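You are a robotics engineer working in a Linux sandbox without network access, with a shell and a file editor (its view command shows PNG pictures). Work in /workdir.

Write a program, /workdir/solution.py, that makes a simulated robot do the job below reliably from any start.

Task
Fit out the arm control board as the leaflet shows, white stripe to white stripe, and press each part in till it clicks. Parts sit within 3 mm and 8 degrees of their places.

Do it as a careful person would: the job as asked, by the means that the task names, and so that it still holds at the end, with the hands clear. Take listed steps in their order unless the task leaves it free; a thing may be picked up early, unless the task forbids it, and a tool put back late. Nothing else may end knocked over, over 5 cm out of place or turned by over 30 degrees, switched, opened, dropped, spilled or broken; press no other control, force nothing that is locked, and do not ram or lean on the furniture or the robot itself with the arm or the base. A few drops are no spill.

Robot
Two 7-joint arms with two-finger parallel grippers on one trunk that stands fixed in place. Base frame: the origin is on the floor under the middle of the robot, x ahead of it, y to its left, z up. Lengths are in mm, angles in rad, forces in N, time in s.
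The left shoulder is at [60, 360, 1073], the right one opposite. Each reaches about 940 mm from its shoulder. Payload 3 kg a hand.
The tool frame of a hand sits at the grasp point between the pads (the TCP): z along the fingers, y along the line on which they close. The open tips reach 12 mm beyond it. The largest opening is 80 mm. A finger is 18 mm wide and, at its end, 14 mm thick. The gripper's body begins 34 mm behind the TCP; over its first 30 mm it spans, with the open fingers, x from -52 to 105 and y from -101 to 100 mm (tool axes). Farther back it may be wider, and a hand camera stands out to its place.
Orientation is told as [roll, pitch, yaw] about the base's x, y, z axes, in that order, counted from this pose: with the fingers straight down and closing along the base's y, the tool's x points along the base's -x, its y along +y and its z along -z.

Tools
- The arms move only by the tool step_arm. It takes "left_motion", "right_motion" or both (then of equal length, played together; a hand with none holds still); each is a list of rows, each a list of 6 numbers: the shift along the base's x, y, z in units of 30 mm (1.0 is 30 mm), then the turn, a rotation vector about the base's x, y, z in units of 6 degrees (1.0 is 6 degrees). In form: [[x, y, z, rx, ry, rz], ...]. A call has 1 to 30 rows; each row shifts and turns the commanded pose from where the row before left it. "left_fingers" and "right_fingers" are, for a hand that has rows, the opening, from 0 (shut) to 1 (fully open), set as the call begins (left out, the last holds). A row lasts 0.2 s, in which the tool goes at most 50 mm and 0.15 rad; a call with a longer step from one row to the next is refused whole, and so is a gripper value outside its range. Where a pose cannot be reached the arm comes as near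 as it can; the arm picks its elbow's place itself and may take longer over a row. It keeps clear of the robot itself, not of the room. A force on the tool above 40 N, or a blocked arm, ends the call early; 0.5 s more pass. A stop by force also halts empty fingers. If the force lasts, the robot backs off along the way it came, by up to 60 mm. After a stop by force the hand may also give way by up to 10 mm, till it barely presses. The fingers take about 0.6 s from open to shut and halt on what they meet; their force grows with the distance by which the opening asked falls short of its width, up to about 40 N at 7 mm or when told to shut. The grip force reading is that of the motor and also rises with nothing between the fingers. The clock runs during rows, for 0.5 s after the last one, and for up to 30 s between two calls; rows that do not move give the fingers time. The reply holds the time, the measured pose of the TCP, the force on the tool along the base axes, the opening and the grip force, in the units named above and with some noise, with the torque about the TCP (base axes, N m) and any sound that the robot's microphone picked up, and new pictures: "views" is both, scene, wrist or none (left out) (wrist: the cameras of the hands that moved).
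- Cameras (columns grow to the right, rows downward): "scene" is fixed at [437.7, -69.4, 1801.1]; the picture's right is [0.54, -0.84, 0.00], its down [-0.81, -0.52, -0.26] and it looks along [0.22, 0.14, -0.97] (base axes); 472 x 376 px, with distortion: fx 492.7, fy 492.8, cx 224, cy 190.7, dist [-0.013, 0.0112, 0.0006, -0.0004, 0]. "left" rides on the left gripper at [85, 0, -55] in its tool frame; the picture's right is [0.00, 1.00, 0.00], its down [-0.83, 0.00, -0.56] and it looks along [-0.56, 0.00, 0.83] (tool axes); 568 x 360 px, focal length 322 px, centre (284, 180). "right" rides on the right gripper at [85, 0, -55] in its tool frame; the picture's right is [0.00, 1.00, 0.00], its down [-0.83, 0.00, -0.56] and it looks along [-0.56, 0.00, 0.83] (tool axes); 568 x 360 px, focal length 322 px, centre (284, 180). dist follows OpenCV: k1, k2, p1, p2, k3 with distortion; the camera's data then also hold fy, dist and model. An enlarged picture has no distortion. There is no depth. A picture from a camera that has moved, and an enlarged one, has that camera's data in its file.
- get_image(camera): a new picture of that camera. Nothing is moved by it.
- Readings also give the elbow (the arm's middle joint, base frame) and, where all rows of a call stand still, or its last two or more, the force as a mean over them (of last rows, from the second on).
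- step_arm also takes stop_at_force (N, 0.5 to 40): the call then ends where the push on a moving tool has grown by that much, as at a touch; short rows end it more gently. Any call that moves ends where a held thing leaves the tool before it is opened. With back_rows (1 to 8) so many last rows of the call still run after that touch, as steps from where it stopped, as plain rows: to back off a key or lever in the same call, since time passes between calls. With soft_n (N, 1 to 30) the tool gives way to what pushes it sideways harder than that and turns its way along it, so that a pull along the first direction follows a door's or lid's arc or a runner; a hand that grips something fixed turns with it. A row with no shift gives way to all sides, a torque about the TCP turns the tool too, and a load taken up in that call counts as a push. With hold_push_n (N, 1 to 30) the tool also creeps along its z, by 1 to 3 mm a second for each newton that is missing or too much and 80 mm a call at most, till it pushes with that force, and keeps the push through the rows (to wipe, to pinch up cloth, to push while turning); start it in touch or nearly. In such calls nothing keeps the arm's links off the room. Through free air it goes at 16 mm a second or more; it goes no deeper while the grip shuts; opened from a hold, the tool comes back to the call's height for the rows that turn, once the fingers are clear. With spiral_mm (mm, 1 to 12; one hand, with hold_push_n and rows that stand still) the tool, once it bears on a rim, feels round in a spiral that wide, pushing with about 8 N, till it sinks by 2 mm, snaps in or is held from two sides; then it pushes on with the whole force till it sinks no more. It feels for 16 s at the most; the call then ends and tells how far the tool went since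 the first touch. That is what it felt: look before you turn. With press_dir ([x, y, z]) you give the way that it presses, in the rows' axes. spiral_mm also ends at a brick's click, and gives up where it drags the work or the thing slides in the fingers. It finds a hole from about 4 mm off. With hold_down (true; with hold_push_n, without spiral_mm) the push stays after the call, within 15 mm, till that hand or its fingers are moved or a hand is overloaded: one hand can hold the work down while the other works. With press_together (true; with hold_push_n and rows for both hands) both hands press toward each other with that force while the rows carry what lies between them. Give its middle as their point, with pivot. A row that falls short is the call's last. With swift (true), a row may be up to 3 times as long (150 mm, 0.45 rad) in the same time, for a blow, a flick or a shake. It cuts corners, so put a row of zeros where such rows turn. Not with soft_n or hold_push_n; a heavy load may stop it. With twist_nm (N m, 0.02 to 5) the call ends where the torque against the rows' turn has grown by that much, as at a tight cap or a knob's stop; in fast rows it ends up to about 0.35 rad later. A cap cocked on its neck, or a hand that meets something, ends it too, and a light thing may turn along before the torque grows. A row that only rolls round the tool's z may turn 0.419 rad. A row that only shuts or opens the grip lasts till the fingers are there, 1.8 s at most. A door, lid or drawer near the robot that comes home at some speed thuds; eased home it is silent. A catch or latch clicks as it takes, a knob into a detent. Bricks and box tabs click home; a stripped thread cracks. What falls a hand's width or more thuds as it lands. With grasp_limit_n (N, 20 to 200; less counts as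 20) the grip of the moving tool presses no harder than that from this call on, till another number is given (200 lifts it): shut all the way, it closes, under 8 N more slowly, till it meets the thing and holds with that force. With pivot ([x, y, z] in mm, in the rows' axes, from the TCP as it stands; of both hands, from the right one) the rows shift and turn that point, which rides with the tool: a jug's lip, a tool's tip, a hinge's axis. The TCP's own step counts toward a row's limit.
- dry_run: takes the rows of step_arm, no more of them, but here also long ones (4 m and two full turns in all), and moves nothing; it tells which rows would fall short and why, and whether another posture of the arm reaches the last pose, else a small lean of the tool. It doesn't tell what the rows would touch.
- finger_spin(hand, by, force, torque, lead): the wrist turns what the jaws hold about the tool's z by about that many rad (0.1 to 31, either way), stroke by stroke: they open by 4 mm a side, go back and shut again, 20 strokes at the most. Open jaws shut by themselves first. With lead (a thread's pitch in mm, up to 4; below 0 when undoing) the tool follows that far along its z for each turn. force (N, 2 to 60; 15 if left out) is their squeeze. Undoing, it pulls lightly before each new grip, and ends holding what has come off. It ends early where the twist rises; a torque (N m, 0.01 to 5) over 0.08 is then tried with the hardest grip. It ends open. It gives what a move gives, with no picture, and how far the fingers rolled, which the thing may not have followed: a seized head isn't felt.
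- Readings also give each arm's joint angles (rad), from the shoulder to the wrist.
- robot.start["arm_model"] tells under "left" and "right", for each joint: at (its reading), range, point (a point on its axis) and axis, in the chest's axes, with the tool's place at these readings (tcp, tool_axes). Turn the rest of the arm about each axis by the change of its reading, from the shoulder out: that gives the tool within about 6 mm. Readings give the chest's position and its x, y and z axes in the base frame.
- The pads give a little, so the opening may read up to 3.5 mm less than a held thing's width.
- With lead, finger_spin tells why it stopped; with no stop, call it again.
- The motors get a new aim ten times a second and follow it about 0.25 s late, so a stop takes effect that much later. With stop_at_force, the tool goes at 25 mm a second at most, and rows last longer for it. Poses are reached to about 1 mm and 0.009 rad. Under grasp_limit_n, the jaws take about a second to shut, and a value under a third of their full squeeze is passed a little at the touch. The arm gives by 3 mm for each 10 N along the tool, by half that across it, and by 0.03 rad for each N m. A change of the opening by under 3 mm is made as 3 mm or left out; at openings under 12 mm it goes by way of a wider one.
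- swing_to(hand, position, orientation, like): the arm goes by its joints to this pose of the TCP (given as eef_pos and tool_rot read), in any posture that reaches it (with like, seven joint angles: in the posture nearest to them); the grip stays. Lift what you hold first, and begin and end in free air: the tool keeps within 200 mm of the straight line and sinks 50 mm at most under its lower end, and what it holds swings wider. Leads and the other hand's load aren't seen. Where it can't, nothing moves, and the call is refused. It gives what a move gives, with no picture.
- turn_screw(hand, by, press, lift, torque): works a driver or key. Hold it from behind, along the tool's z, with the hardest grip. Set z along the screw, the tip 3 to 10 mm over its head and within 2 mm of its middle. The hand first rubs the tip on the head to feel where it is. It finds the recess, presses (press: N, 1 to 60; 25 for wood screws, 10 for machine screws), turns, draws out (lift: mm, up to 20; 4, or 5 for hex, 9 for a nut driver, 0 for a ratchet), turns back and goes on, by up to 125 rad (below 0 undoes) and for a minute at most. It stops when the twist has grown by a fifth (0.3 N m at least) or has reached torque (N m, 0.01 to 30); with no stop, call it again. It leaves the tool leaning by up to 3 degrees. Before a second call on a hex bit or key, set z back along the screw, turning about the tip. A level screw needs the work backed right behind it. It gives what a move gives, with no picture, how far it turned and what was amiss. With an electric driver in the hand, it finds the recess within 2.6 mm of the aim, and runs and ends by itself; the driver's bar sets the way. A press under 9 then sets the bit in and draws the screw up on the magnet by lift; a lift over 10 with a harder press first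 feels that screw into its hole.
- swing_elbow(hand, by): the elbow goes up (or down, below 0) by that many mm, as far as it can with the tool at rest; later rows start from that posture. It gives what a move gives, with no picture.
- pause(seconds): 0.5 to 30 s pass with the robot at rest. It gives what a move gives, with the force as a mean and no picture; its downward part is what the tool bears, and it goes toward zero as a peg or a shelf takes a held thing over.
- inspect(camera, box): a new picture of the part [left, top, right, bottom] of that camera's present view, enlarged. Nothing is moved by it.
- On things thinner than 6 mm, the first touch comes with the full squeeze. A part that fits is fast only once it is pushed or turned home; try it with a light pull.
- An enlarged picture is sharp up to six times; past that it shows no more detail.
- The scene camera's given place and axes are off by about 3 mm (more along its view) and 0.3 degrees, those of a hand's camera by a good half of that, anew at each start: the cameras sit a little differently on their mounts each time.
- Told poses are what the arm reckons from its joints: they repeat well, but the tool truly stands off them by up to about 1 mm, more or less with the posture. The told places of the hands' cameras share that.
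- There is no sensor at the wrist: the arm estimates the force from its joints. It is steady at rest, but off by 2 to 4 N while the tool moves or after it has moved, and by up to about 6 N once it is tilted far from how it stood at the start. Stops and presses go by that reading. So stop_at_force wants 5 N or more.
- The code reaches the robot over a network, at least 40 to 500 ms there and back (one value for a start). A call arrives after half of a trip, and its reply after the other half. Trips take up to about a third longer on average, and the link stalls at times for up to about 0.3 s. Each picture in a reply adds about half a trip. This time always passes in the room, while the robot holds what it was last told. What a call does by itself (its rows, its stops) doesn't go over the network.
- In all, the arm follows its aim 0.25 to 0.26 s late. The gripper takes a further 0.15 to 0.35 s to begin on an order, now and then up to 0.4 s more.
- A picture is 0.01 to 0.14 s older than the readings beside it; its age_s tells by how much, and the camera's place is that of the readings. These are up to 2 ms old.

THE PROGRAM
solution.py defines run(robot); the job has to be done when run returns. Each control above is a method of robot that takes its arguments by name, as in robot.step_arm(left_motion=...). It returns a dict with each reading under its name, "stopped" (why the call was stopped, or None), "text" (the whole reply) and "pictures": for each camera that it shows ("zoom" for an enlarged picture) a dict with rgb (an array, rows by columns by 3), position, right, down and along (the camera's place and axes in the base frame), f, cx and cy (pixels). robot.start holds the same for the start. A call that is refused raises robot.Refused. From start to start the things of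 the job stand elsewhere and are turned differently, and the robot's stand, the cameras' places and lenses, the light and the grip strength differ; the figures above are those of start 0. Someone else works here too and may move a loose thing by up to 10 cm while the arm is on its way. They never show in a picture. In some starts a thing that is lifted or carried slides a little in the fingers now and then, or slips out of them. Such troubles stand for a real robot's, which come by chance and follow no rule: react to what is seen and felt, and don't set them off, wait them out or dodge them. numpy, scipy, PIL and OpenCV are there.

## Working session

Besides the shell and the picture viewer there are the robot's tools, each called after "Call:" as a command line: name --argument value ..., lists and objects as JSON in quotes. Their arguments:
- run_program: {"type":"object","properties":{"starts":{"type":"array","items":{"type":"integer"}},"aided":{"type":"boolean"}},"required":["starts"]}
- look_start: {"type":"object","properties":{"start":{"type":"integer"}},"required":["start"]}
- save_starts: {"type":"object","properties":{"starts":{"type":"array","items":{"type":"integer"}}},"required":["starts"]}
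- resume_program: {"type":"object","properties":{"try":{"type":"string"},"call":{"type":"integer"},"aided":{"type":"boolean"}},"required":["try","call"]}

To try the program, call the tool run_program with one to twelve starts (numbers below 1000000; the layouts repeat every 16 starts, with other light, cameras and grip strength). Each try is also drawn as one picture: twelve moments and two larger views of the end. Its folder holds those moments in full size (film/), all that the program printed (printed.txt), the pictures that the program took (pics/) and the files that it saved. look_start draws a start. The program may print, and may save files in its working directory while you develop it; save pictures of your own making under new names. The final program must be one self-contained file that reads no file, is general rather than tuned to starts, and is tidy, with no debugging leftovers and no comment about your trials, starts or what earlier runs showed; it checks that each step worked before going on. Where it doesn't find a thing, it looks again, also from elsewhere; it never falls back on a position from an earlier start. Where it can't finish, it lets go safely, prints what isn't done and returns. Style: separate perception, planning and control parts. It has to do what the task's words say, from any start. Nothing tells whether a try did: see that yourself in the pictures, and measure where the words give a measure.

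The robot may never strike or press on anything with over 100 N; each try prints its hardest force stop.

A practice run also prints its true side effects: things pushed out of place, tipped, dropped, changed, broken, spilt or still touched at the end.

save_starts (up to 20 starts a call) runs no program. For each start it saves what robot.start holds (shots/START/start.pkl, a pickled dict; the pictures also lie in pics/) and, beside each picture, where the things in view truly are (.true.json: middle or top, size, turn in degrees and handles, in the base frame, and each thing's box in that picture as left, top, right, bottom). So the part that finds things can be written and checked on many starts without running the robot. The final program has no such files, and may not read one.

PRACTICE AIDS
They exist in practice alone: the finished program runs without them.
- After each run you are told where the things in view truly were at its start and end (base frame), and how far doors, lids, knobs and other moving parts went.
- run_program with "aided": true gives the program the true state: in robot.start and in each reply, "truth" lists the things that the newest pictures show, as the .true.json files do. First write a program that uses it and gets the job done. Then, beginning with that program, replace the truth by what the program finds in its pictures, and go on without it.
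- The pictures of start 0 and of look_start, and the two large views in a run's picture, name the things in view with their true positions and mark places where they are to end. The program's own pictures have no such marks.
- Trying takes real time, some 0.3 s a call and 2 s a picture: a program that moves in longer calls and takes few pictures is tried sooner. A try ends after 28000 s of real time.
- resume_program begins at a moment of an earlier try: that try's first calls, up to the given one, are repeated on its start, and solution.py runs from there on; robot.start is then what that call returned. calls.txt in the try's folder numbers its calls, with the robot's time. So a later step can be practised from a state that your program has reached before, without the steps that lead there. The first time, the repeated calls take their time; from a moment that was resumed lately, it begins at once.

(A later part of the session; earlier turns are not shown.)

Call:
run_program --starts '[0,3,4,5,6,7,8,9,10,11,12,13]' --aided true

```text
start 0: the program ran to its end; ended at 129 s after 123 calls; force stops 0; side effects: none; picture: runs/014_start0/film.png
truly, at the start (base frame, mm): stepper driver middle [587.0, 150.0, 750.0], turned -78.0 degrees; motor plug middle [506.0, 241.0, 747.0], turned -32.0 degrees; stepper driver middle [474.0, 180.0, 750.0], turned -15.0 degrees; motor plug middle [823.0, 209.0, 747.0], turned -44.0 degrees; stepper driver middle [797.0, 148.0, 750.0], turned 91.0 degrees; motor plug middle [671.0, 308.0, 747.0], turned -6.0 degrees; stepper driver middle [584.0, 332.0, 750.0], turned -111.0 degrees; motor plug middle [482.0, 74.0, 747.0], turned -88.0 degrees; arming plug middle [833.0, -234.0, 747.0], turned -102.0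 degrees; blade fuse middle [566.0, 84.0, 744.0], turned -167.0 degrees; blade fuse middle [550.0, -71.0, 744.0], turned 11.0 degrees; plug-in relay middle [507.0, 35.0, 754.0], turned -89.0 degrees; plug-in relay middle [531.0, 135.0, 750.0], turned 137.0 degrees; processor module middle [498.0, -70.0, 750.0], turned -78.0 degrees; network module middle [609.0, -256.0, 750.0], turned 99.0 degrees; cooling fan middle [490.0, 330.0, 762.0], turned 156.0 degrees
truly, at the end (base frame, mm): stepper driver middle [587.0, 150.0, 750.0], turned -78.0 degrees; motor plug middle [506.0, 241.0, 747.0], turned -32.0 degrees; stepper driver middle [474.0, 180.0, 750.0], turned -15.0 degrees; motor plug middle [823.0, 209.0, 747.0], turned -44.0 degrees; stepper driver middle [797.0, 148.0, 750.0], turned 91.0 degrees; motor plug middle [671.0, 308.0, 747.0], turned -6.0 degrees; stepper driver middle [584.0, 332.0, 750.0], turned -111.0 degrees; motor plug middle [482.0, 74.0, 747.0], turned -88.0 degrees; arming plug middle [833.0, -234.0, 747.0], turned -102.0 degrees; blade fuse middle [566.0, 84.0, 744.0], turned -167.0 degrees; blade fuse middle [550.0, -71.0, 744.0], turned 11.0 degrees; plug-in relay middle [507.0, 35.0, 754.0], turned -89.0 degrees; plug-in relay middle [531.0, 135.0, 750.0], turned 137.0 degrees; processor module middle [498.0, -70.0, 750.0], turned -78.0 degrees; network module middle [609.0, -256.0, 750.0], turned 99.0 degrees; cooling fan middle [490.0, 330.0, 762.0], turned 156.0 degrees
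board 696.0 38.0
16 parts []

start 3: the program ran to its end; ended at 141 s after 123 calls; force stops 0; side effects: none; picture: runs/014_start3/film.png
truly, at the start (base frame, mm): stepper driver middle [377.0, -58.0, 750.0], turned 107.0 degrees; motor plug middle [596.0, 164.0, 751.0], turned 0.0 degrees; stepper driver middle [442.0, -26.0, 753.0], turned -170.0 degrees; motor plug middle [460.0, 68.0, 755.0], turned -180.0 degrees; stepper driver middle [327.0, 145.0, 750.0], turned 173.0 degrees; motor plug middle [651.0, 326.0, 747.0], turned -55.0 degrees; stepper driver middle [604.0, 316.0, 750.0], turned -103.0 degrees; motor plug middle [397.0, 311.0, 747.0], turned 33.0 degrees; arming plug middle [348.0, -187.0, 747.0], turned -25.0 degrees; blade fuse middle [524.0, -85.0, 752.0], turned 152.0 degrees; blade fuse middle [422.0, 19.0, 744.0], turned -51.0 degrees; plug-in relay middle [574.0, -96.0, 754.0], turned 148.0 degrees; plug-in relay middle [397.0, 108.0, 750.0], turned -52.0 degrees; processor module middle [590.0, -267.0, 750.0], turned -170.0 degrees; network module middle [477.0, -264.0, 750.0], turned -118.0 degrees; cooling fan middle [467.0, 138.0, 766.0], turned -118.0 degrees
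truly, at the end (base frame, mm): stepper driver middle [377.0, -58.0, 750.0], turned 107.0 degrees; motor plug middle [596.0, 164.0, 751.0], turned 0.0 degrees; stepper driver middle [442.0, -26.0, 753.0], turned -170.0 degrees; motor plug middle [460.0, 68.0, 755.0], turned -180.0 degrees; stepper driver middle [327.0, 145.0, 750.0], turned 173.0 degrees; stepper driver middle [604.0, 316.0, 750.0], turned -103.0 degrees; motor plug middle [397.0, 311.0, 747.0], turned 33.0 degrees; arming plug middle [348.0, -187.0, 747.0], turned -25.0 degrees; blade fuse middle [524.0, -85.0, 752.0], turned 152.0 degrees; blade fuse middle [422.0, 19.0, 744.0], turned -51.0 degrees; plug-in relay middle [574.0, -96.0, 754.0], turned 148.0 degrees; plug-in relay middle [397.0, 108.0, 750.0], turned -52.0 degrees; processor module middle [590.0, -267.0, 750.0], turned -170.0 degrees; network module middle [477.0, -264.0, 750.0], turned -118.0 degrees; cooling fan middle [467.0, 138.0, 766.0], turned -118.0 degrees; blue roller middle [440.0, -422.0, 759.0], turned 0.0 degrees
board 550.0 30.0
16 parts []

start 4: the program ran to its end; ended at 147 s after 123 calls; force stops 0; side effects: none; picture: runs/014_start4/film.png
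truly, at the start (base frame, mm): stepper driver middle [748.0, 14.0, 750.0], turned 36.0 degrees; motor plug middle [771.0, 120.0, 747.0], turned -106.0 degrees; stepper driver middle [558.0, -56.0, 756.0], turned 23.0 degrees; motor plug middle [726.0, 112.0, 752.0], turned -23.0 degrees; stepper driver middle [542.0, -101.0, 750.0], turned 153.0 degrees; motor plug middle [735.0, 264.0, 747.0], turned 142.0 degrees; stepper driver middle [428.0, -59.0, 750.0], turned -147.0 degrees; motor plug middle [535.0, 28.0, 747.0], turned -95.0 degrees; arming plug middle [753.0, -124.0, 747.0], turned -20.0 degrees; blade fuse middle [510.0, -130.0, 744.0], turned -78.0 degrees; blade fuse middle [437.0, -255.0, 744.0], turned 79.0 degrees; plug-in relay middle [472.0, -128.0, 750.0], turned 161.0 degrees; plug-in relay middle [728.0, -70.0, 758.0], turned -80.0 degrees; processor module middle [630.0, -322.0, 749.0], turned -31.0 degrees; network module middle [589.0, 120.0, 752.0], turned 75.0 degrees; cooling fan middle [446.0, 88.0, 762.0], turned 167.0 degrees
truly, at the end (base frame, mm): stepper driver middle [748.0, 14.0, 750.0], turned 36.0 degrees; stepper driver middle [558.0, -56.0, 756.0], turned 23.0 degrees; stepper driver middle [542.0, -101.0, 750.0], turned 153.0 degrees; motor plug middle [735.0, 264.0, 747.0], turned 142.0 degrees; stepper driver middle [428.0, -59.0, 750.0], turned -147.0 degrees; motor plug middle [535.0, 28.0, 747.0], turned -95.0 degrees; arming plug middle [753.0, -124.0, 747.0], turned -20.0 degrees; blade fuse middle [510.0, -130.0, 744.0], turned -78.0 degrees; blade fuse middle [437.0, -255.0, 744.0], turned 79.0 degrees; plug-in relay middle [472.0, -128.0, 750.0], turned 161.0 degrees; plug-in relay middle [728.0, -70.0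, 758.0], turned -80.0 degrees; processor module middle [630.0, -322.0, 749.0], turned -31.0 degrees; network module middle [589.0, 120.0, 752.0], turned 75.0 degrees; cooling fan middle [446.0, 88.0, 762.0], turned 167.0 degrees; blue roller middle [540.0, -472.0, 759.0], turned 0.0 degrees; blue roller middle [540.0, -516.0, 759.0], turned 0.0 degrees
board 644.0 -16.0
16 parts [([908.0, 11.0, 873.0], [420.0, 193.0, 265.0], -91.0, 0)]

start 5: the program ran to its end; ended at 122 s after 123 calls; force stops 0; side effects: none; picture: runs/014_start5/film.png
truly, at the start (base frame, mm): stepper driver middle [750.0, 391.0, 749.0], turned 146.0 degrees; motor plug middle [638.0, 361.0, 747.0], turned -156.0 degrees; stepper driver middle [575.0, 14.0, 750.0], turned -160.0 degrees; motor plug middle [839.0, 337.0, 746.0], turned 11.0 degrees; stepper driver middle [576.0, 176.0, 750.0], turned -178.0 degrees; motor plug middle [478.0, 121.0, 747.0], turned -28.0 degrees; stepper driver middle [482.0, 198.0, 750.0], turned 81.0 degrees; motor plug middle [486.0, 346.0, 747.0], turned 125.0 degrees; arming plug middle [788.0, 11.0, 752.0], turned 154.0 degrees; blade fuse middle [544.0, -30.0, 744.0], turned -154.0 degrees; blade fuse middle [476.0, -90.0, 744.0], turned -41.0 degrees; plug-in relay middle [792.0, 206.0, 752.0], turned -64.0 degrees; plug-in relay middle [704.0, -202.0, 750.0], turned 162.0 degrees; processor module middle [512.0, -167.0, 754.0], turned 137.0 degrees; network module middle [654.0, -188.0, 753.0], turned -13.0 degrees; cooling fan middle [535.0, 85.0, 770.0], turned -90.0 degrees
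truly, at the end (base frame, mm): stepper driver middle [750.0, 391.0, 749.0], turned 146.0 degrees; stepper driver middle [575.0, 14.0, 750.0], turned -160.0 degrees; motor plug middle [839.0, 337.0, 746.0], turned 11.0 degrees; stepper driver middle [576.0, 176.0, 750.0], turned -178.0 degrees; motor plug middle [478.0, 121.0, 747.0], turned -28.0 degrees; stepper driver middle [482.0, 198.0, 750.0], turned 81.0 degrees; motor plug middle [486.0, 346.0, 747.0], turned 125.0 degrees; arming plug middle [788.0, 11.0, 752.0], turned 154.0 degrees; blade fuse middle [544.0, -30.0, 744.0], turned -154.0 degrees; blade fuse middle [476.0, -90.0, 744.0], turned -41.0 degrees; plug-in relay middle [704.0, -202.0, 750.0], turned 162.0 degrees; processor module middle [512.0, -167.0, 754.0], turned 137.0 degrees; network module middle [654.0, -188.0, 753.0], turned -13.0 degrees; cooling fan middle [535.0, 85.0, 770.0], turned -90.0 degrees; hub washer middle [510.0, -525.0, 755.0], turned -90.0 degrees; blue roller middle [590.0, -416.0, 759.0], turned 0.0 degrees
board 698.0 90.0
16 parts [([951.0, -12.0, 873.0], [420.0, 193.0, 265.0], -96.0, 0)]

start 6: the program ran to its end; ended at 117 s after 123 calls; force stops 0; side effects: none; picture: runs/014_start6/film.png
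truly, at the start (base frame, mm): stepper driver middle [697.0, 311.0, 750.0], turned -108.0 degrees; motor plug middle [546.0, 333.0, 747.0], turned -109.0 degrees; stepper driver middle [378.0, 304.0, 750.0], turned -119.0 degrees; motor plug middle [399.0, 247.0, 747.0], turned -65.0 degrees; stepper driver middle [501.0, 9.0, 754.0], turned 165.0 degrees; motor plug middle [465.0, -61.0, 747.0], turned 100.0 degrees; stepper driver middle [636.0, 340.0, 749.0], turned 33.0 degrees; motor plug middle [465.0, 130.0, 747.0], turned -160.0 degrees; arming plug middle [601.0, -94.0, 752.0], turned -98.0 degrees; blade fuse middle [706.0, 36.0, 744.0], turned -68.0 degrees; blade fuse middle [421.0, 143.0, 744.0], turned -45.0 degrees; plug-in relay middle [527.0, -93.0, 756.0], turned 19.0 degrees; plug-in relay middle [692.0, -244.0, 750.0], turned 24.0 degrees; processor module middle [479.0, -261.0, 750.0], turned -167.0 degrees; network module middle [401.0, -9.0, 750.0], turned 93.0 degrees; cooling fan middle [679.0, 158.0, 763.0], turned -18.0 degrees
truly, at the end (base frame, mm): stepper driver middle [378.0, 304.0, 750.0], turned -119.0 degrees; motor plug middle [399.0, 247.0, 747.0], turned -65.0 degrees; stepper driver middle [501.0, 9.0, 754.0], turned 165.0 degrees; motor plug middle [465.0, -61.0, 747.0], turned 100.0 degrees; motor plug middle [465.0, 130.0, 747.0], turned -160.0 degrees; arming plug middle [601.0, -94.0, 752.0], turned -98.0 degrees; blade fuse middle [706.0, 36.0, 744.0], turned -68.0 degrees; blade fuse middle [421.0, 143.0, 744.0], turned -45.0 degrees; plug-in relay middle [527.0, -93.0, 756.0], turned 19.0 degrees; plug-in relay middle [692.0, -244.0, 750.0], turned 24.0 degrees; processor module middle [479.0, -261.0, 750.0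], turned -167.0 degrees; network module middle [401.0, -9.0, 750.0], turned 93.0 degrees; blue roller middle [490.0, -422.0, 759.0], turned 0.0 degrees; blue roller middle [490.0, -466.0, 759.0], turned 0.0 degrees; blue roller middle [490.0, -510.0, 759.0], turned 0.0 degrees; hub washer middle [410.0, -575.0, 755.0], turned -90.0 degrees
board 596.0 38.0
16 parts []

start 7: the program ran to its end; ended at 117 s after 123 calls; force stops 0; side effects: none; picture: runs/014_start7/film.png
truly, at the start (base frame, mm): stepper driver middle [655.0, 215.0, 754.0], turned 88.0 degrees; motor plug middle [769.0, 344.0, 747.0], turned -64.0 degrees; stepper driver middle [452.0, 262.0, 750.0], turned -61.0 degrees; motor plug middle [524.0, 129.0, 747.0], turned 6.0 degrees; stepper driver middle [452.0, 185.0, 750.0], turned 76.0 degrees; motor plug middle [700.0, 217.0, 750.0], turned 180.0 degrees; stepper driver middle [597.0, 393.0, 748.0], turned 71.0 degrees; motor plug middle [561.0, 74.0, 755.0], turned -13.0 degrees; arming plug middle [588.0, -46.0, 751.0], turned -19.0 degrees; blade fuse middle [473.0, -198.0, 744.0], turned -157.0 degrees; blade fuse middle [764.0, 89.0, 744.0], turned -118.0 degrees; plug-in relay middle [542.0, 174.0, 751.0], turned 148.0 degrees; plug-in relay middle [687.0, -219.0, 749.0], turned 104.0 degrees; processor module middle [483.0, -21.0, 750.0], turned -93.0 degrees; network module middle [456.0, 32.0, 752.0], turned -169.0 degrees; cooling fan middle [432.0, -72.0, 762.0], turned 1.0 degrees
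truly, at the end (base frame, mm): stepper driver middle [452.0, 262.0, 750.0], turned -61.0 degrees; motor plug middle [524.0, 129.0, 747.0], turned 6.0 degrees; stepper driver middle [452.0, 185.0, 750.0], turned 76.0 degrees; stepper driver middle [597.0, 393.0, 748.0], turned 71.0 degrees; motor plug middle [561.0, 74.0, 755.0], turned -13.0 degrees; arming plug middle [588.0, -46.0, 751.0], turned -19.0 degrees; blade fuse middle [473.0, -198.0, 744.0], turned -157.0 degrees; blade fuse middle [764.0, 89.0, 744.0], turned -118.0 degrees; plug-in relay middle [542.0, 174.0, 751.0], turned 148.0 degrees; plug-in relay middle [687.0, -219.0, 749.0], turned 104.0 degrees; processor module middle [483.0, -21.0, 750.0], turned -93.0 degrees; network module middle [456.0, 32.0, 752.0], turned -169.0 degrees; cooling fan middle [432.0, -72.0, 762.0], turned 1.0 degrees; hub washer middle [460.0, -525.0, 755.0], turned -90.0 degrees; blue roller middle [540.0, -416.0, 759.0], turned 0.0 degrees; blue roller middle [540.0, -372.0, 759.0], turned 0.0 degrees
board 648.0 82.0
16 parts []

start 8: the program ran to its end; ended at 145 s after 123 calls; force stops 0; side effects: none; picture: runs/014_start8/film.png
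truly, at the start (base frame, mm): stepper driver middle [655.0, 100.0, 750.0], turned 69.0 degrees; motor plug middle [424.0, 117.0, 747.0], turned 179.0 degrees; stepper driver middle [373.0, 120.0, 750.0], turned -11.0 degrees; motor plug middle [576.0, 260.0, 747.0], turned -137.0 degrees; stepper driver middle [466.0, -135.0, 758.0], turned -116.0 degrees; motor plug middle [478.0, 280.0, 747.0], turned -23.0 degrees; stepper driver middle [385.0, -116.0, 750.0], turned 17.0 degrees; motor plug middle [347.0, 13.0, 747.0], turned 38.0 degrees; arming plug middle [387.0, -295.0, 747.0], turned 8.0 degrees; blade fuse middle [676.0, -24.0, 744.0], turned 123.0 degrees; blade fuse middle [465.0, 72.0, 752.0], turned 10.0 degrees; plug-in relay middle [644.0, 14.0, 750.0], turned 177.0 degrees; plug-in relay middle [379.0, 74.0, 750.0], turned 28.0 degrees; processor module middle [682.0, -292.0, 750.0], turned -65.0 degrees; network module middle [660.0, -48.0, 750.0], turned 9.0 degrees; cooling fan middle [455.0, -60.0, 766.0], turned 101.0 degrees
truly, at the end (base frame, mm): stepper driver middle [655.0, 100.0, 750.0], turned 69.0 degrees; stepper driver middle [373.0, 120.0, 750.0], turned -11.0 degrees; stepper driver middle [466.0, -135.0, 758.0], turned -116.0 degrees; stepper driver middle [385.0, -116.0, 750.0], turned 17.0 degrees; motor plug middle [347.0, 13.0, 747.0], turned 38.0 degrees; arming plug middle [387.0, -295.0, 747.0], turned 8.0 degrees; blade fuse middle [676.0, -24.0, 744.0], turned 123.0 degrees; plug-in relay middle [644.0, 14.0, 750.0], turned 177.0 degrees; plug-in relay middle [379.0, 74.0, 750.0], turned 28.0 degrees; processor module middle [682.0, -292.0, 750.0], turned -65.0 degrees; network module middle [660.0, -48.0, 750.0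], turned 9.0 degrees; cooling fan middle [455.0, -60.0, 766.0], turned 101.0 degrees; blue roller middle [440.0, -472.0, 759.0], turned 0.0 degrees; blue roller middle [440.0, -516.0, 759.0], turned 0.0 degrees; blue roller middle [440.0, -560.0, 759.0], turned 0.0 degrees; blue roller middle [440.0, -604.0, 759.0], turned 0.0 degrees
board 546.0 -12.0
16 parts []

start 9: the program ran to its end; ended at 121 s after 123 calls; force stops 0; side effects: none; picture: runs/014_start9/film.png
truly, at the start (base frame, mm): stepper driver middle [674.0, -19.0, 758.0], turned 10.0 degrees; motor plug middle [701.0, 40.0, 747.0], turned 163.0 degrees; stepper driver middle [643.0, 53.0, 758.0], turned 22.0 degrees; motor plug middle [737.0, 102.0, 746.0], turned 61.0 degrees; stepper driver middle [409.0, 46.0, 750.0], turned 121.0 degrees; motor plug middle [380.0, 148.0, 747.0], turned -28.0 degrees; stepper driver middle [381.0, 206.0, 750.0], turned -60.0 degrees; motor plug middle [404.0, -4.0, 747.0], turned -100.0 degrees; arming plug middle [388.0, -240.0, 747.0], turned 138.0 degrees; blade fuse middle [406.0, -294.0, 744.0], turned -27.0 degrees; blade fuse middle [623.0, -193.0, 749.0], turned 101.0 degrees; plug-in relay middle [568.0, -344.0, 750.0], turned 36.0 degrees; plug-in relay middle [430.0, -177.0, 750.0], turned -15.0 degrees; processor module middle [366.0, -131.0, 750.0], turned -52.0 degrees; network module middle [478.0, -362.0, 750.0], turned 10.0 degrees; cooling fan middle [488.0, -72.0, 760.0], turned -103.0 degrees
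truly, at the end (base frame, mm): stepper driver middle [674.0, -19.0, 758.0], turned 10.0 degrees; motor plug middle [701.0, 40.0, 747.0], turned 163.0 degrees; stepper driver middle [643.0, 53.0, 758.0], turned 22.0 degrees; motor plug middle [737.0, 102.0, 746.0], turned 61.0 degrees; stepper driver middle [409.0, 46.0, 750.0], turned 121.0 degrees; motor plug middle [380.0, 148.0, 747.0], turned -28.0 degrees; stepper driver middle [381.0, 206.0, 750.0], turned -60.0 degrees; motor plug middle [404.0, -4.0, 747.0], turned -100.0 degrees; arming plug middle [388.0, -240.0, 747.0], turned 138.0 degrees; blade fuse middle [406.0, -294.0, 744.0], turned -27.0 degrees; blade fuse middle [623.0, -193.0, 749.0], turned 101.0 degrees; plug-in relay middle [568.0, -344.0, 750.0], turned 36.0 degrees; plug-in relay middle [430.0, -177.0, 750.0], turned -15.0 degrees; processor module middle [366.0, -131.0, 750.0], turned -52.0 degrees; network module middle [478.0, -362.0, 750.0], turned 10.0 degrees; cooling fan middle [488.0, -72.0, 760.0], turned -103.0 degrees
board 596.0 -64.0
16 parts [([856.0, -150.0, 873.0], [420.0, 193.0, 265.0], -94.0, 0)]

start 10: the program ran to its end; ended at 136 s after 126 calls; force stops 0; side effects: none; picture: runs/014_start10/film.png
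truly, at the start (base frame, mm): stepper driver middle [623.0, 364.0, 750.0], turned -154.0 degrees; motor plug middle [360.0, 236.0, 747.0], turned 130.0 degrees; stepper driver middle [445.0, 131.0, 753.0], turned -168.0 degrees; motor plug middle [451.0, 385.0, 747.0], turned 154.0 degrees; stepper driver middle [658.0, 160.0, 750.0], turned 33.0 degrees; stepper driver middle [314.0, 278.0, 750.0], turned -141.0 degrees; motor plug middle [568.0, 382.0, 747.0], turned 50.0 degrees; arming plug middle [521.0, -41.0, 754.0], turned 140.0 degrees; blade fuse middle [417.0, -22.0, 744.0], turned 176.0 degrees; blade fuse middle [662.0, 36.0, 744.0], turned 159.0 degrees; plug-in relay middle [425.0, 24.0, 750.0], turned -51.0 degrees; plug-in relay middle [650.0, 90.0, 750.0], turned 81.0 degrees; processor module middle [324.0, -102.0, 750.0], turned -49.0 degrees; network module middle [322.0, 61.0, 750.0], turned 14.0 degrees; cooling fan middle [377.0, 148.0, 763.0], turned 11.0 degrees; ball caster middle [488.0, 548.0, 760.0], turned -90.0 degrees
truly, at the end (base frame, mm): stepper driver middle [623.0, 364.0, 750.0], turned -154.0 degrees; stepper driver middle [445.0, 131.0, 753.0], turned -168.0 degrees; motor plug middle [451.0, 385.0, 747.0], turned 154.0 degrees; motor plug middle [568.0, 382.0, 747.0], turned 50.0 degrees; blade fuse middle [662.0, 36.0, 744.0], turned 159.0 degrees; plug-in relay middle [650.0, 90.0, 750.0], turned 81.0 degrees; processor module middle [324.0, -102.0, 750.0], turned -49.0 degrees; cooling fan middle [377.0, 148.0, 763.0], turned 11.0 degrees; blue roller middle [440.0, -416.0, 759.0], turned 0.0 degrees; blue roller middle [440.0, -372.0, 759.0], turned 0.0 degrees; blue roller middle [440.0, -460.0, 759.0], turned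 0.0 degrees; blue roller middle [440.0, -504.0, 759.0], turned 0.0 degrees; hub washer middle [360.0, -525.0, 755.0], turned -90.0 degrees; blue roller middle [440.0, -548.0, 759.0], turned 0.0 degrees; hub nut middle [362.0, -595.0, 747.0], turned -90.0 degrees; middle carrier middle [590.0, -410.0, 752.0], turned -80.0 degrees
board 546.0 86.0
16 parts [([833.0, 72.0, 873.0], [420.0, 193.0, 265.0], -93.0, 0)]

start 11: the program ran to its end; ended at 150 s after 123 calls; force stops 0; side effects: none; picture: runs/014_start11/film.png
truly, at the start (base frame, mm): stepper driver middle [806.0, 231.0, 750.0], turned -28.0 degrees; motor plug middle [805.0, -112.0, 747.0], turned -165.0 degrees; stepper driver middle [677.0, 225.0, 750.0], turned 86.0 degrees; motor plug middle [487.0, 162.0, 747.0], turned 175.0 degrees; stepper driver middle [594.0, -78.0, 752.0], turned 174.0 degrees; motor plug middle [631.0, 231.0, 747.0], turned 115.0 degrees; stepper driver middle [568.0, -157.0, 750.0], turned -118.0 degrees; motor plug middle [485.0, 65.0, 747.0], turned 85.0 degrees; arming plug middle [794.0, -183.0, 750.0], turned 123.0 degrees; blade fuse middle [470.0, -7.0, 744.0], turned 3.0 degrees; blade fuse middle [796.0, -343.0, 744.0], turned 48.0 degrees; plug-in relay middle [815.0, 5.0, 750.0], turned -47.0 degrees; plug-in relay middle [630.0, -374.0, 749.0], turned -88.0 degrees; processor module middle [563.0, -345.0, 754.0], turned 42.0 degrees; network module middle [684.0, -372.0, 749.0], turned 59.0 degrees; cooling fan middle [550.0, 35.0, 763.0], turned -93.0 degrees
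truly, at the end (base frame, mm): motor plug middle [805.0, -112.0, 747.0], turned -165.0 degrees; stepper driver middle [677.0, 225.0, 750.0], turned 86.0 degrees; motor plug middle [487.0, 162.0, 747.0], turned 175.0 degrees; stepper driver middle [594.0, -78.0, 752.0], turned 174.0 degrees; motor plug middle [631.0, 231.0, 747.0], turned 115.0 degrees; stepper driver middle [568.0, -157.0, 750.0], turned -118.0 degrees; motor plug middle [485.0, 65.0, 747.0], turned 85.0 degrees; arming plug middle [794.0, -183.0, 750.0], turned 123.0 degrees; blade fuse middle [470.0, -7.0, 744.0], turned 3.0 degrees; blade fuse middle [796.0, -343.0, 744.0], turned 48.0 degrees; plug-in relay middle [815.0, 5.0, 750.0], turned -47.0 degrees; plug-in relay middle [630.0, -374.0, 749.0], turned -88.0 degrees; processor module middle [563.0, -345.0, 754.0], turned 42.0 degrees; network module middle [684.0, -372.0, 749.0], turned 59.0 degrees; cooling fan middle [550.0, 35.0, 763.0], turned -93.0 degrees; leaflet middle [969.0, -87.0, 873.0], turned -82.0 degrees
board 694.0 -64.0
16 parts [([969.0, -87.0, 873.0], [420.0, 193.0, 265.0], -82.0, 0)]

start 12: the program ran to its end; ended at 125 s after 123 calls; force stops 0; side effects: none; picture: runs/014_start12/film.png
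truly, at the start (base frame, mm): stepper driver middle [510.0, 65.0, 758.0], turned 29.0 degrees; motor plug middle [645.0, 309.0, 747.0], turned -141.0 degrees; stepper driver middle [412.0, 146.0, 750.0], turned 180.0 degrees; motor plug middle [722.0, 189.0, 747.0], turned 164.0 degrees; stepper driver middle [455.0, 125.0, 750.0], turned 115.0 degrees; motor plug middle [401.0, 214.0, 747.0], turned 12.0 degrees; stepper driver middle [459.0, -74.0, 750.0], turned -57.0 degrees; motor plug middle [709.0, 316.0, 747.0], turned 166.0 degrees; arming plug middle [649.0, -241.0, 747.0], turned -74.0 degrees; blade fuse middle [531.0, -254.0, 744.0], turned 96.0 degrees; blade fuse middle [385.0, -68.0, 744.0], turned -103.0 degrees; plug-in relay middle [717.0, -188.0, 754.0], turned 128.0 degrees; plug-in relay middle [700.0, -251.0, 750.0], turned -88.0 degrees; processor module middle [494.0, -10.0, 753.0], turned -131.0 degrees; network module middle [402.0, 33.0, 753.0], turned 145.0 degrees; cooling fan middle [647.0, -94.0, 763.0], turned 11.0 degrees
truly, at the end (base frame, mm): stepper driver middle [510.0, 65.0, 758.0], turned 29.0 degrees; stepper driver middle [412.0, 146.0, 750.0], turned 180.0 degrees; stepper driver middle [455.0, 125.0, 750.0], turned 115.0 degrees; motor plug middle [401.0, 214.0, 747.0], turned 12.0 degrees; stepper driver middle [459.0, -74.0, 750.0], turned -57.0 degrees; arming plug middle [649.0, -241.0, 747.0], turned -74.0 degrees; blade fuse middle [531.0, -254.0, 744.0], turned 96.0 degrees; blade fuse middle [385.0, -68.0, 744.0], turned -103.0 degrees; plug-in relay middle [717.0, -188.0, 754.0], turned 128.0 degrees; plug-in relay middle [700.0, -251.0, 750.0], turned -88.0 degrees; processor module middle [494.0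, -10.0, 753.0], turned -131.0 degrees; network module middle [402.0, 33.0, 753.0], turned 145.0 degrees; cooling fan middle [647.0, -94.0, 763.0], turned 11.0 degrees; blue roller middle [490.0, -422.0, 759.0], turned 0.0 degrees; blue roller middle [490.0, -466.0, 759.0], turned 0.0 degrees; blue roller middle [490.0, -510.0, 759.0], turned 0.0 degrees
board 596.0 36.0
16 parts [([867.0, 72.0, 873.0], [420.0, 193.0, 265.0], -95.0, 0)]

start 13: the program ran to its end; ended at 144 s after 123 calls; force stops 0; side effects: none; picture: runs/014_start13/film.png
truly, at the start (base frame, mm): stepper driver middle [797.0, 106.0, 750.0], turned -80.0 degrees; motor plug middle [506.0, 191.0, 747.0], turned 44.0 degrees; stepper driver middle [696.0, 166.0, 754.0], turned 124.0 degrees; motor plug middle [549.0, 132.0, 747.0], turned 136.0 degrees; stepper driver middle [668.0, -93.0, 754.0], turned -93.0 degrees; motor plug middle [471.0, 202.0, 747.0], turned -95.0 degrees; stepper driver middle [501.0, 304.0, 750.0], turned 116.0 degrees; motor plug middle [638.0, 337.0, 747.0], turned -72.0 degrees; arming plug middle [830.0, -217.0, 747.0], turned 25.0 degrees; blade fuse middle [546.0, -82.0, 744.0], turned -30.0 degrees; blade fuse middle [608.0, -37.0, 752.0], turned 64.0 degrees; plug-in relay middle [624.0, -235.0, 754.0], turned 0.0 degrees; plug-in relay middle [502.0, 75.0, 750.0], turned -168.0 degrees; processor module middle [802.0, -25.0, 750.0], turned 90.0 degrees; network module middle [810.0, -77.0, 750.0], turned 146.0 degrees; cooling fan middle [520.0, -13.0, 757.0], turned 131.0 degrees
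truly, at the end (base frame, mm): stepper driver middle [797.0, 106.0, 750.0], turned -80.0 degrees; motor plug middle [506.0, 191.0, 747.0], turned 44.0 degrees; stepper driver middle [696.0, 166.0, 754.0], turned 124.0 degrees; motor plug middle [549.0, 132.0, 747.0], turned 136.0 degrees; stepper driver middle [668.0, -93.0, 754.0], turned -93.0 degrees; motor plug middle [471.0, 202.0, 747.0], turned -95.0 degrees; stepper driver middle [501.0, 304.0, 750.0], turned 116.0 degrees; motor plug middle [638.0, 337.0, 747.0], turned -72.0 degrees; arming plug middle [830.0, -217.0, 747.0], turned 25.0 degrees; blade fuse middle [546.0, -82.0, 744.0], turned -30.0 degrees; blade fuse middle [608.0, -37.0, 752.0], turned 64.0 degrees; plug-in relay middle [624.0, -235.0, 754.0], turned 0.0 degrees; plug-in relay middle [502.0, 75.0, 750.0], turned -168.0 degrees; processor module middle [802.0, -25.0, 750.0], turned 90.0 degrees; network module middle [810.0, -77.0, 750.0], turned 146.0 degrees; cooling fan middle [520.0, -13.0, 757.0], turned 131.0 degrees
board 696.0 38.0
16 parts []
```

Call:
run_program --starts '[14,15]' --aided true

```text
start 14: the program ran to its end; ended at 175 s after 123 calls; force stops 0; side effects: none; picture: runs/015_start14/film.png
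truly, at the start (base frame, mm): stepper driver middle [694.0, -49.0, 750.0], turned 151.0 degrees; motor plug middle [699.0, -175.0, 747.0], turned 36.0 degrees; stepper driver middle [356.0, 105.0, 748.0], turned 146.0 degrees; motor plug middle [444.0, 178.0, 747.0], turned 73.0 degrees; stepper driver middle [717.0, 49.0, 750.0], turned -104.0 degrees; motor plug middle [628.0, 169.0, 747.0], turned 82.0 degrees; stepper driver middle [481.0, -63.0, 750.0], turned 91.0 degrees; motor plug middle [381.0, -176.0, 747.0], turned 140.0 degrees; arming plug middle [552.0, -245.0, 751.0], turned -14.0 degrees; blade fuse middle [443.0, -227.0, 744.0], turned 141.0 degrees; blade fuse middle [704.0, -411.0, 744.0], turned 164.0 degrees; plug-in relay middle [557.0, 15.0, 755.0], turned 177.0 degrees; plug-in relay middle [425.0, -18.0, 750.0], turned 165.0 degrees; processor module middle [658.0, -420.0, 750.0], turned 3.0 degrees; network module middle [477.0, -19.0, 750.0], turned -13.0 degrees; cooling fan middle [479.0, -206.0, 762.0], turned -123.0 degrees
truly, at the end (base frame, mm): stepper driver middle [694.0, -49.0, 750.0], turned 151.0 degrees; motor plug middle [699.0, -175.0, 747.0], turned 36.0 degrees; stepper driver middle [356.0, 105.0, 748.0], turned 146.0 degrees; motor plug middle [628.0, 169.0, 747.0], turned 82.0 degrees; stepper driver middle [481.0, -63.0, 750.0], turned 91.0 degrees; motor plug middle [381.0, -176.0, 747.0], turned 140.0 degrees; arming plug middle [552.0, -245.0, 751.0], turned -14.0 degrees; blade fuse middle [443.0, -227.0, 744.0], turned 141.0 degrees; blade fuse middle [704.0, -411.0, 744.0], turned 164.0 degrees; plug-in relay middle [557.0, 15.0, 755.0], turned 177.0 degrees; plug-in relay middle [425.0, -18.0, 750.0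], turned 165.0 degrees; processor module middle [658.0, -420.0, 750.0], turned 3.0 degrees; network module middle [477.0, -19.0, 750.0], turned -13.0 degrees; cooling fan middle [479.0, -206.0, 762.0], turned -123.0 degrees; blue roller middle [490.0, -572.0, 759.0], turned 0.0 degrees; leaflet middle [868.0, -93.0, 873.0], turned -85.0 degrees
board 594.0 -112.0
16 parts [([868.0, -93.0, 873.0], [420.0, 193.0, 265.0], -85.0, 0)]

start 15: the program ran to its end; ended at 122 s after 123 calls; force stops 0; side effects: none; picture: runs/015_start15/film.png
truly, at the start (base frame, mm): stepper driver middle [457.0, 266.0, 750.0], turned -41.0 degrees; motor plug middle [523.0, 98.0, 747.0], turned 162.0 degrees; stepper driver middle [550.0, -37.0, 753.0], turned 180.0 degrees; motor plug middle [579.0, 113.0, 753.0], turned -134.0 degrees; stepper driver middle [526.0, -112.0, 750.0], turned -91.0 degrees; motor plug middle [457.0, 172.0, 747.0], turned -8.0 degrees; stepper driver middle [602.0, 273.0, 750.0], turned 35.0 degrees; motor plug middle [451.0, 23.0, 747.0], turned 96.0 degrees; arming plug middle [687.0, -312.0, 747.0], turned 47.0 degrees; blade fuse middle [502.0, 56.0, 744.0], turned 119.0 degrees; blade fuse middle [622.0, -141.0, 749.0], turned 166.0 degrees; plug-in relay middle [567.0, -287.0, 754.0], turned 28.0 degrees; plug-in relay middle [743.0, -127.0, 753.0], turned -13.0 degrees; processor module middle [461.0, 73.0, 750.0], turned -135.0 degrees; network module middle [428.0, -35.0, 750.0], turned -134.0 degrees; cooling fan middle [440.0, -189.0, 757.0], turned -66.0 degrees
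truly, at the end (base frame, mm): stepper driver middle [457.0, 266.0, 750.0], turned -41.0 degrees; motor plug middle [523.0, 98.0, 747.0], turned 162.0 degrees; stepper driver middle [550.0, -37.0, 753.0], turned 180.0 degrees; motor plug middle [579.0, 113.0, 753.0], turned -134.0 degrees; stepper driver middle [526.0, -112.0, 750.0], turned -91.0 degrees; motor plug middle [457.0, 172.0, 747.0], turned -8.0 degrees; stepper driver middle [602.0, 273.0, 750.0], turned 35.0 degrees; motor plug middle [451.0, 23.0, 747.0], turned 96.0 degrees; arming plug middle [687.0, -312.0, 747.0], turned 47.0 degrees; blade fuse middle [502.0, 56.0, 744.0], turned 119.0 degrees; blade fuse middle [622.0, -141.0, 749.0], turned 166.0 degrees; plug-in relay middle [567.0, -287.0, 754.0], turned 28.0 degrees; plug-in relay middle [743.0, -127.0, 753.0], turned -13.0 degrees; processor module middle [461.0, 73.0, 750.0], turned -135.0 degrees; network module middle [428.0, -35.0, 750.0], turned -134.0 degrees; cooling fan middle [440.0, -189.0, 757.0], turned -66.0 degrees
board 648.0 -18.0
16 parts [([911.0, 58.0, 873.0], [420.0, 193.0, 265.0], -84.0, 0)]
```

```bash
cd /workdir && for d in runs/01[345]_start*; do s=${d##*start}; cp $d/D.pkl data/s$s.pkl; done; ls data
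```

```text
fit_arming.pkl
fit_board.pkl
fit_driver.pkl
fit_fan.pkl
fit_fuse.pkl
fit_network.pkl
fit_plug.pkl
fit_processor.pkl
fit_relay.pkl
m.pkl
m0.pkl
m14.pkl
m4.pkl
s0.pkl
s1.pkl
s10.pkl
s11.pkl
s12.pkl
s13.pkl
s14.pkl
s15.pkl
s2.pkl
s3.pkl
s4.pkl
s5.pkl
s6.pkl
s7.pkl
s8.pkl
s9.pkl
```

```bash
cd /workdir && ls && wc -l src/* dev/*
```

```text
data
dev
pics
runs
shots
solution.py
src
start0
tab.py
tmp
   17 src/00_head.py
  183 src/10_geom.py
   87 src/20_solid.py
  143 src/25_kit.py
   33 src/27_hand.py
  204 src/30_see.py
   40 src/40_bench.py
  112 src/50_route.py
  131 src/60_arm.py
   68 dev/base.py
    5 dev/fake.py
   19 dev/lib.py
   10 dev/mont.py
   98 dev/pmodels.py
   53 dev/probe2.py
   25 dev/probe3.py
   46 dev/probe_base.py
   16 dev/show.py
   30 dev/t1.py
    8 dev/t2.py
 1328 total
```

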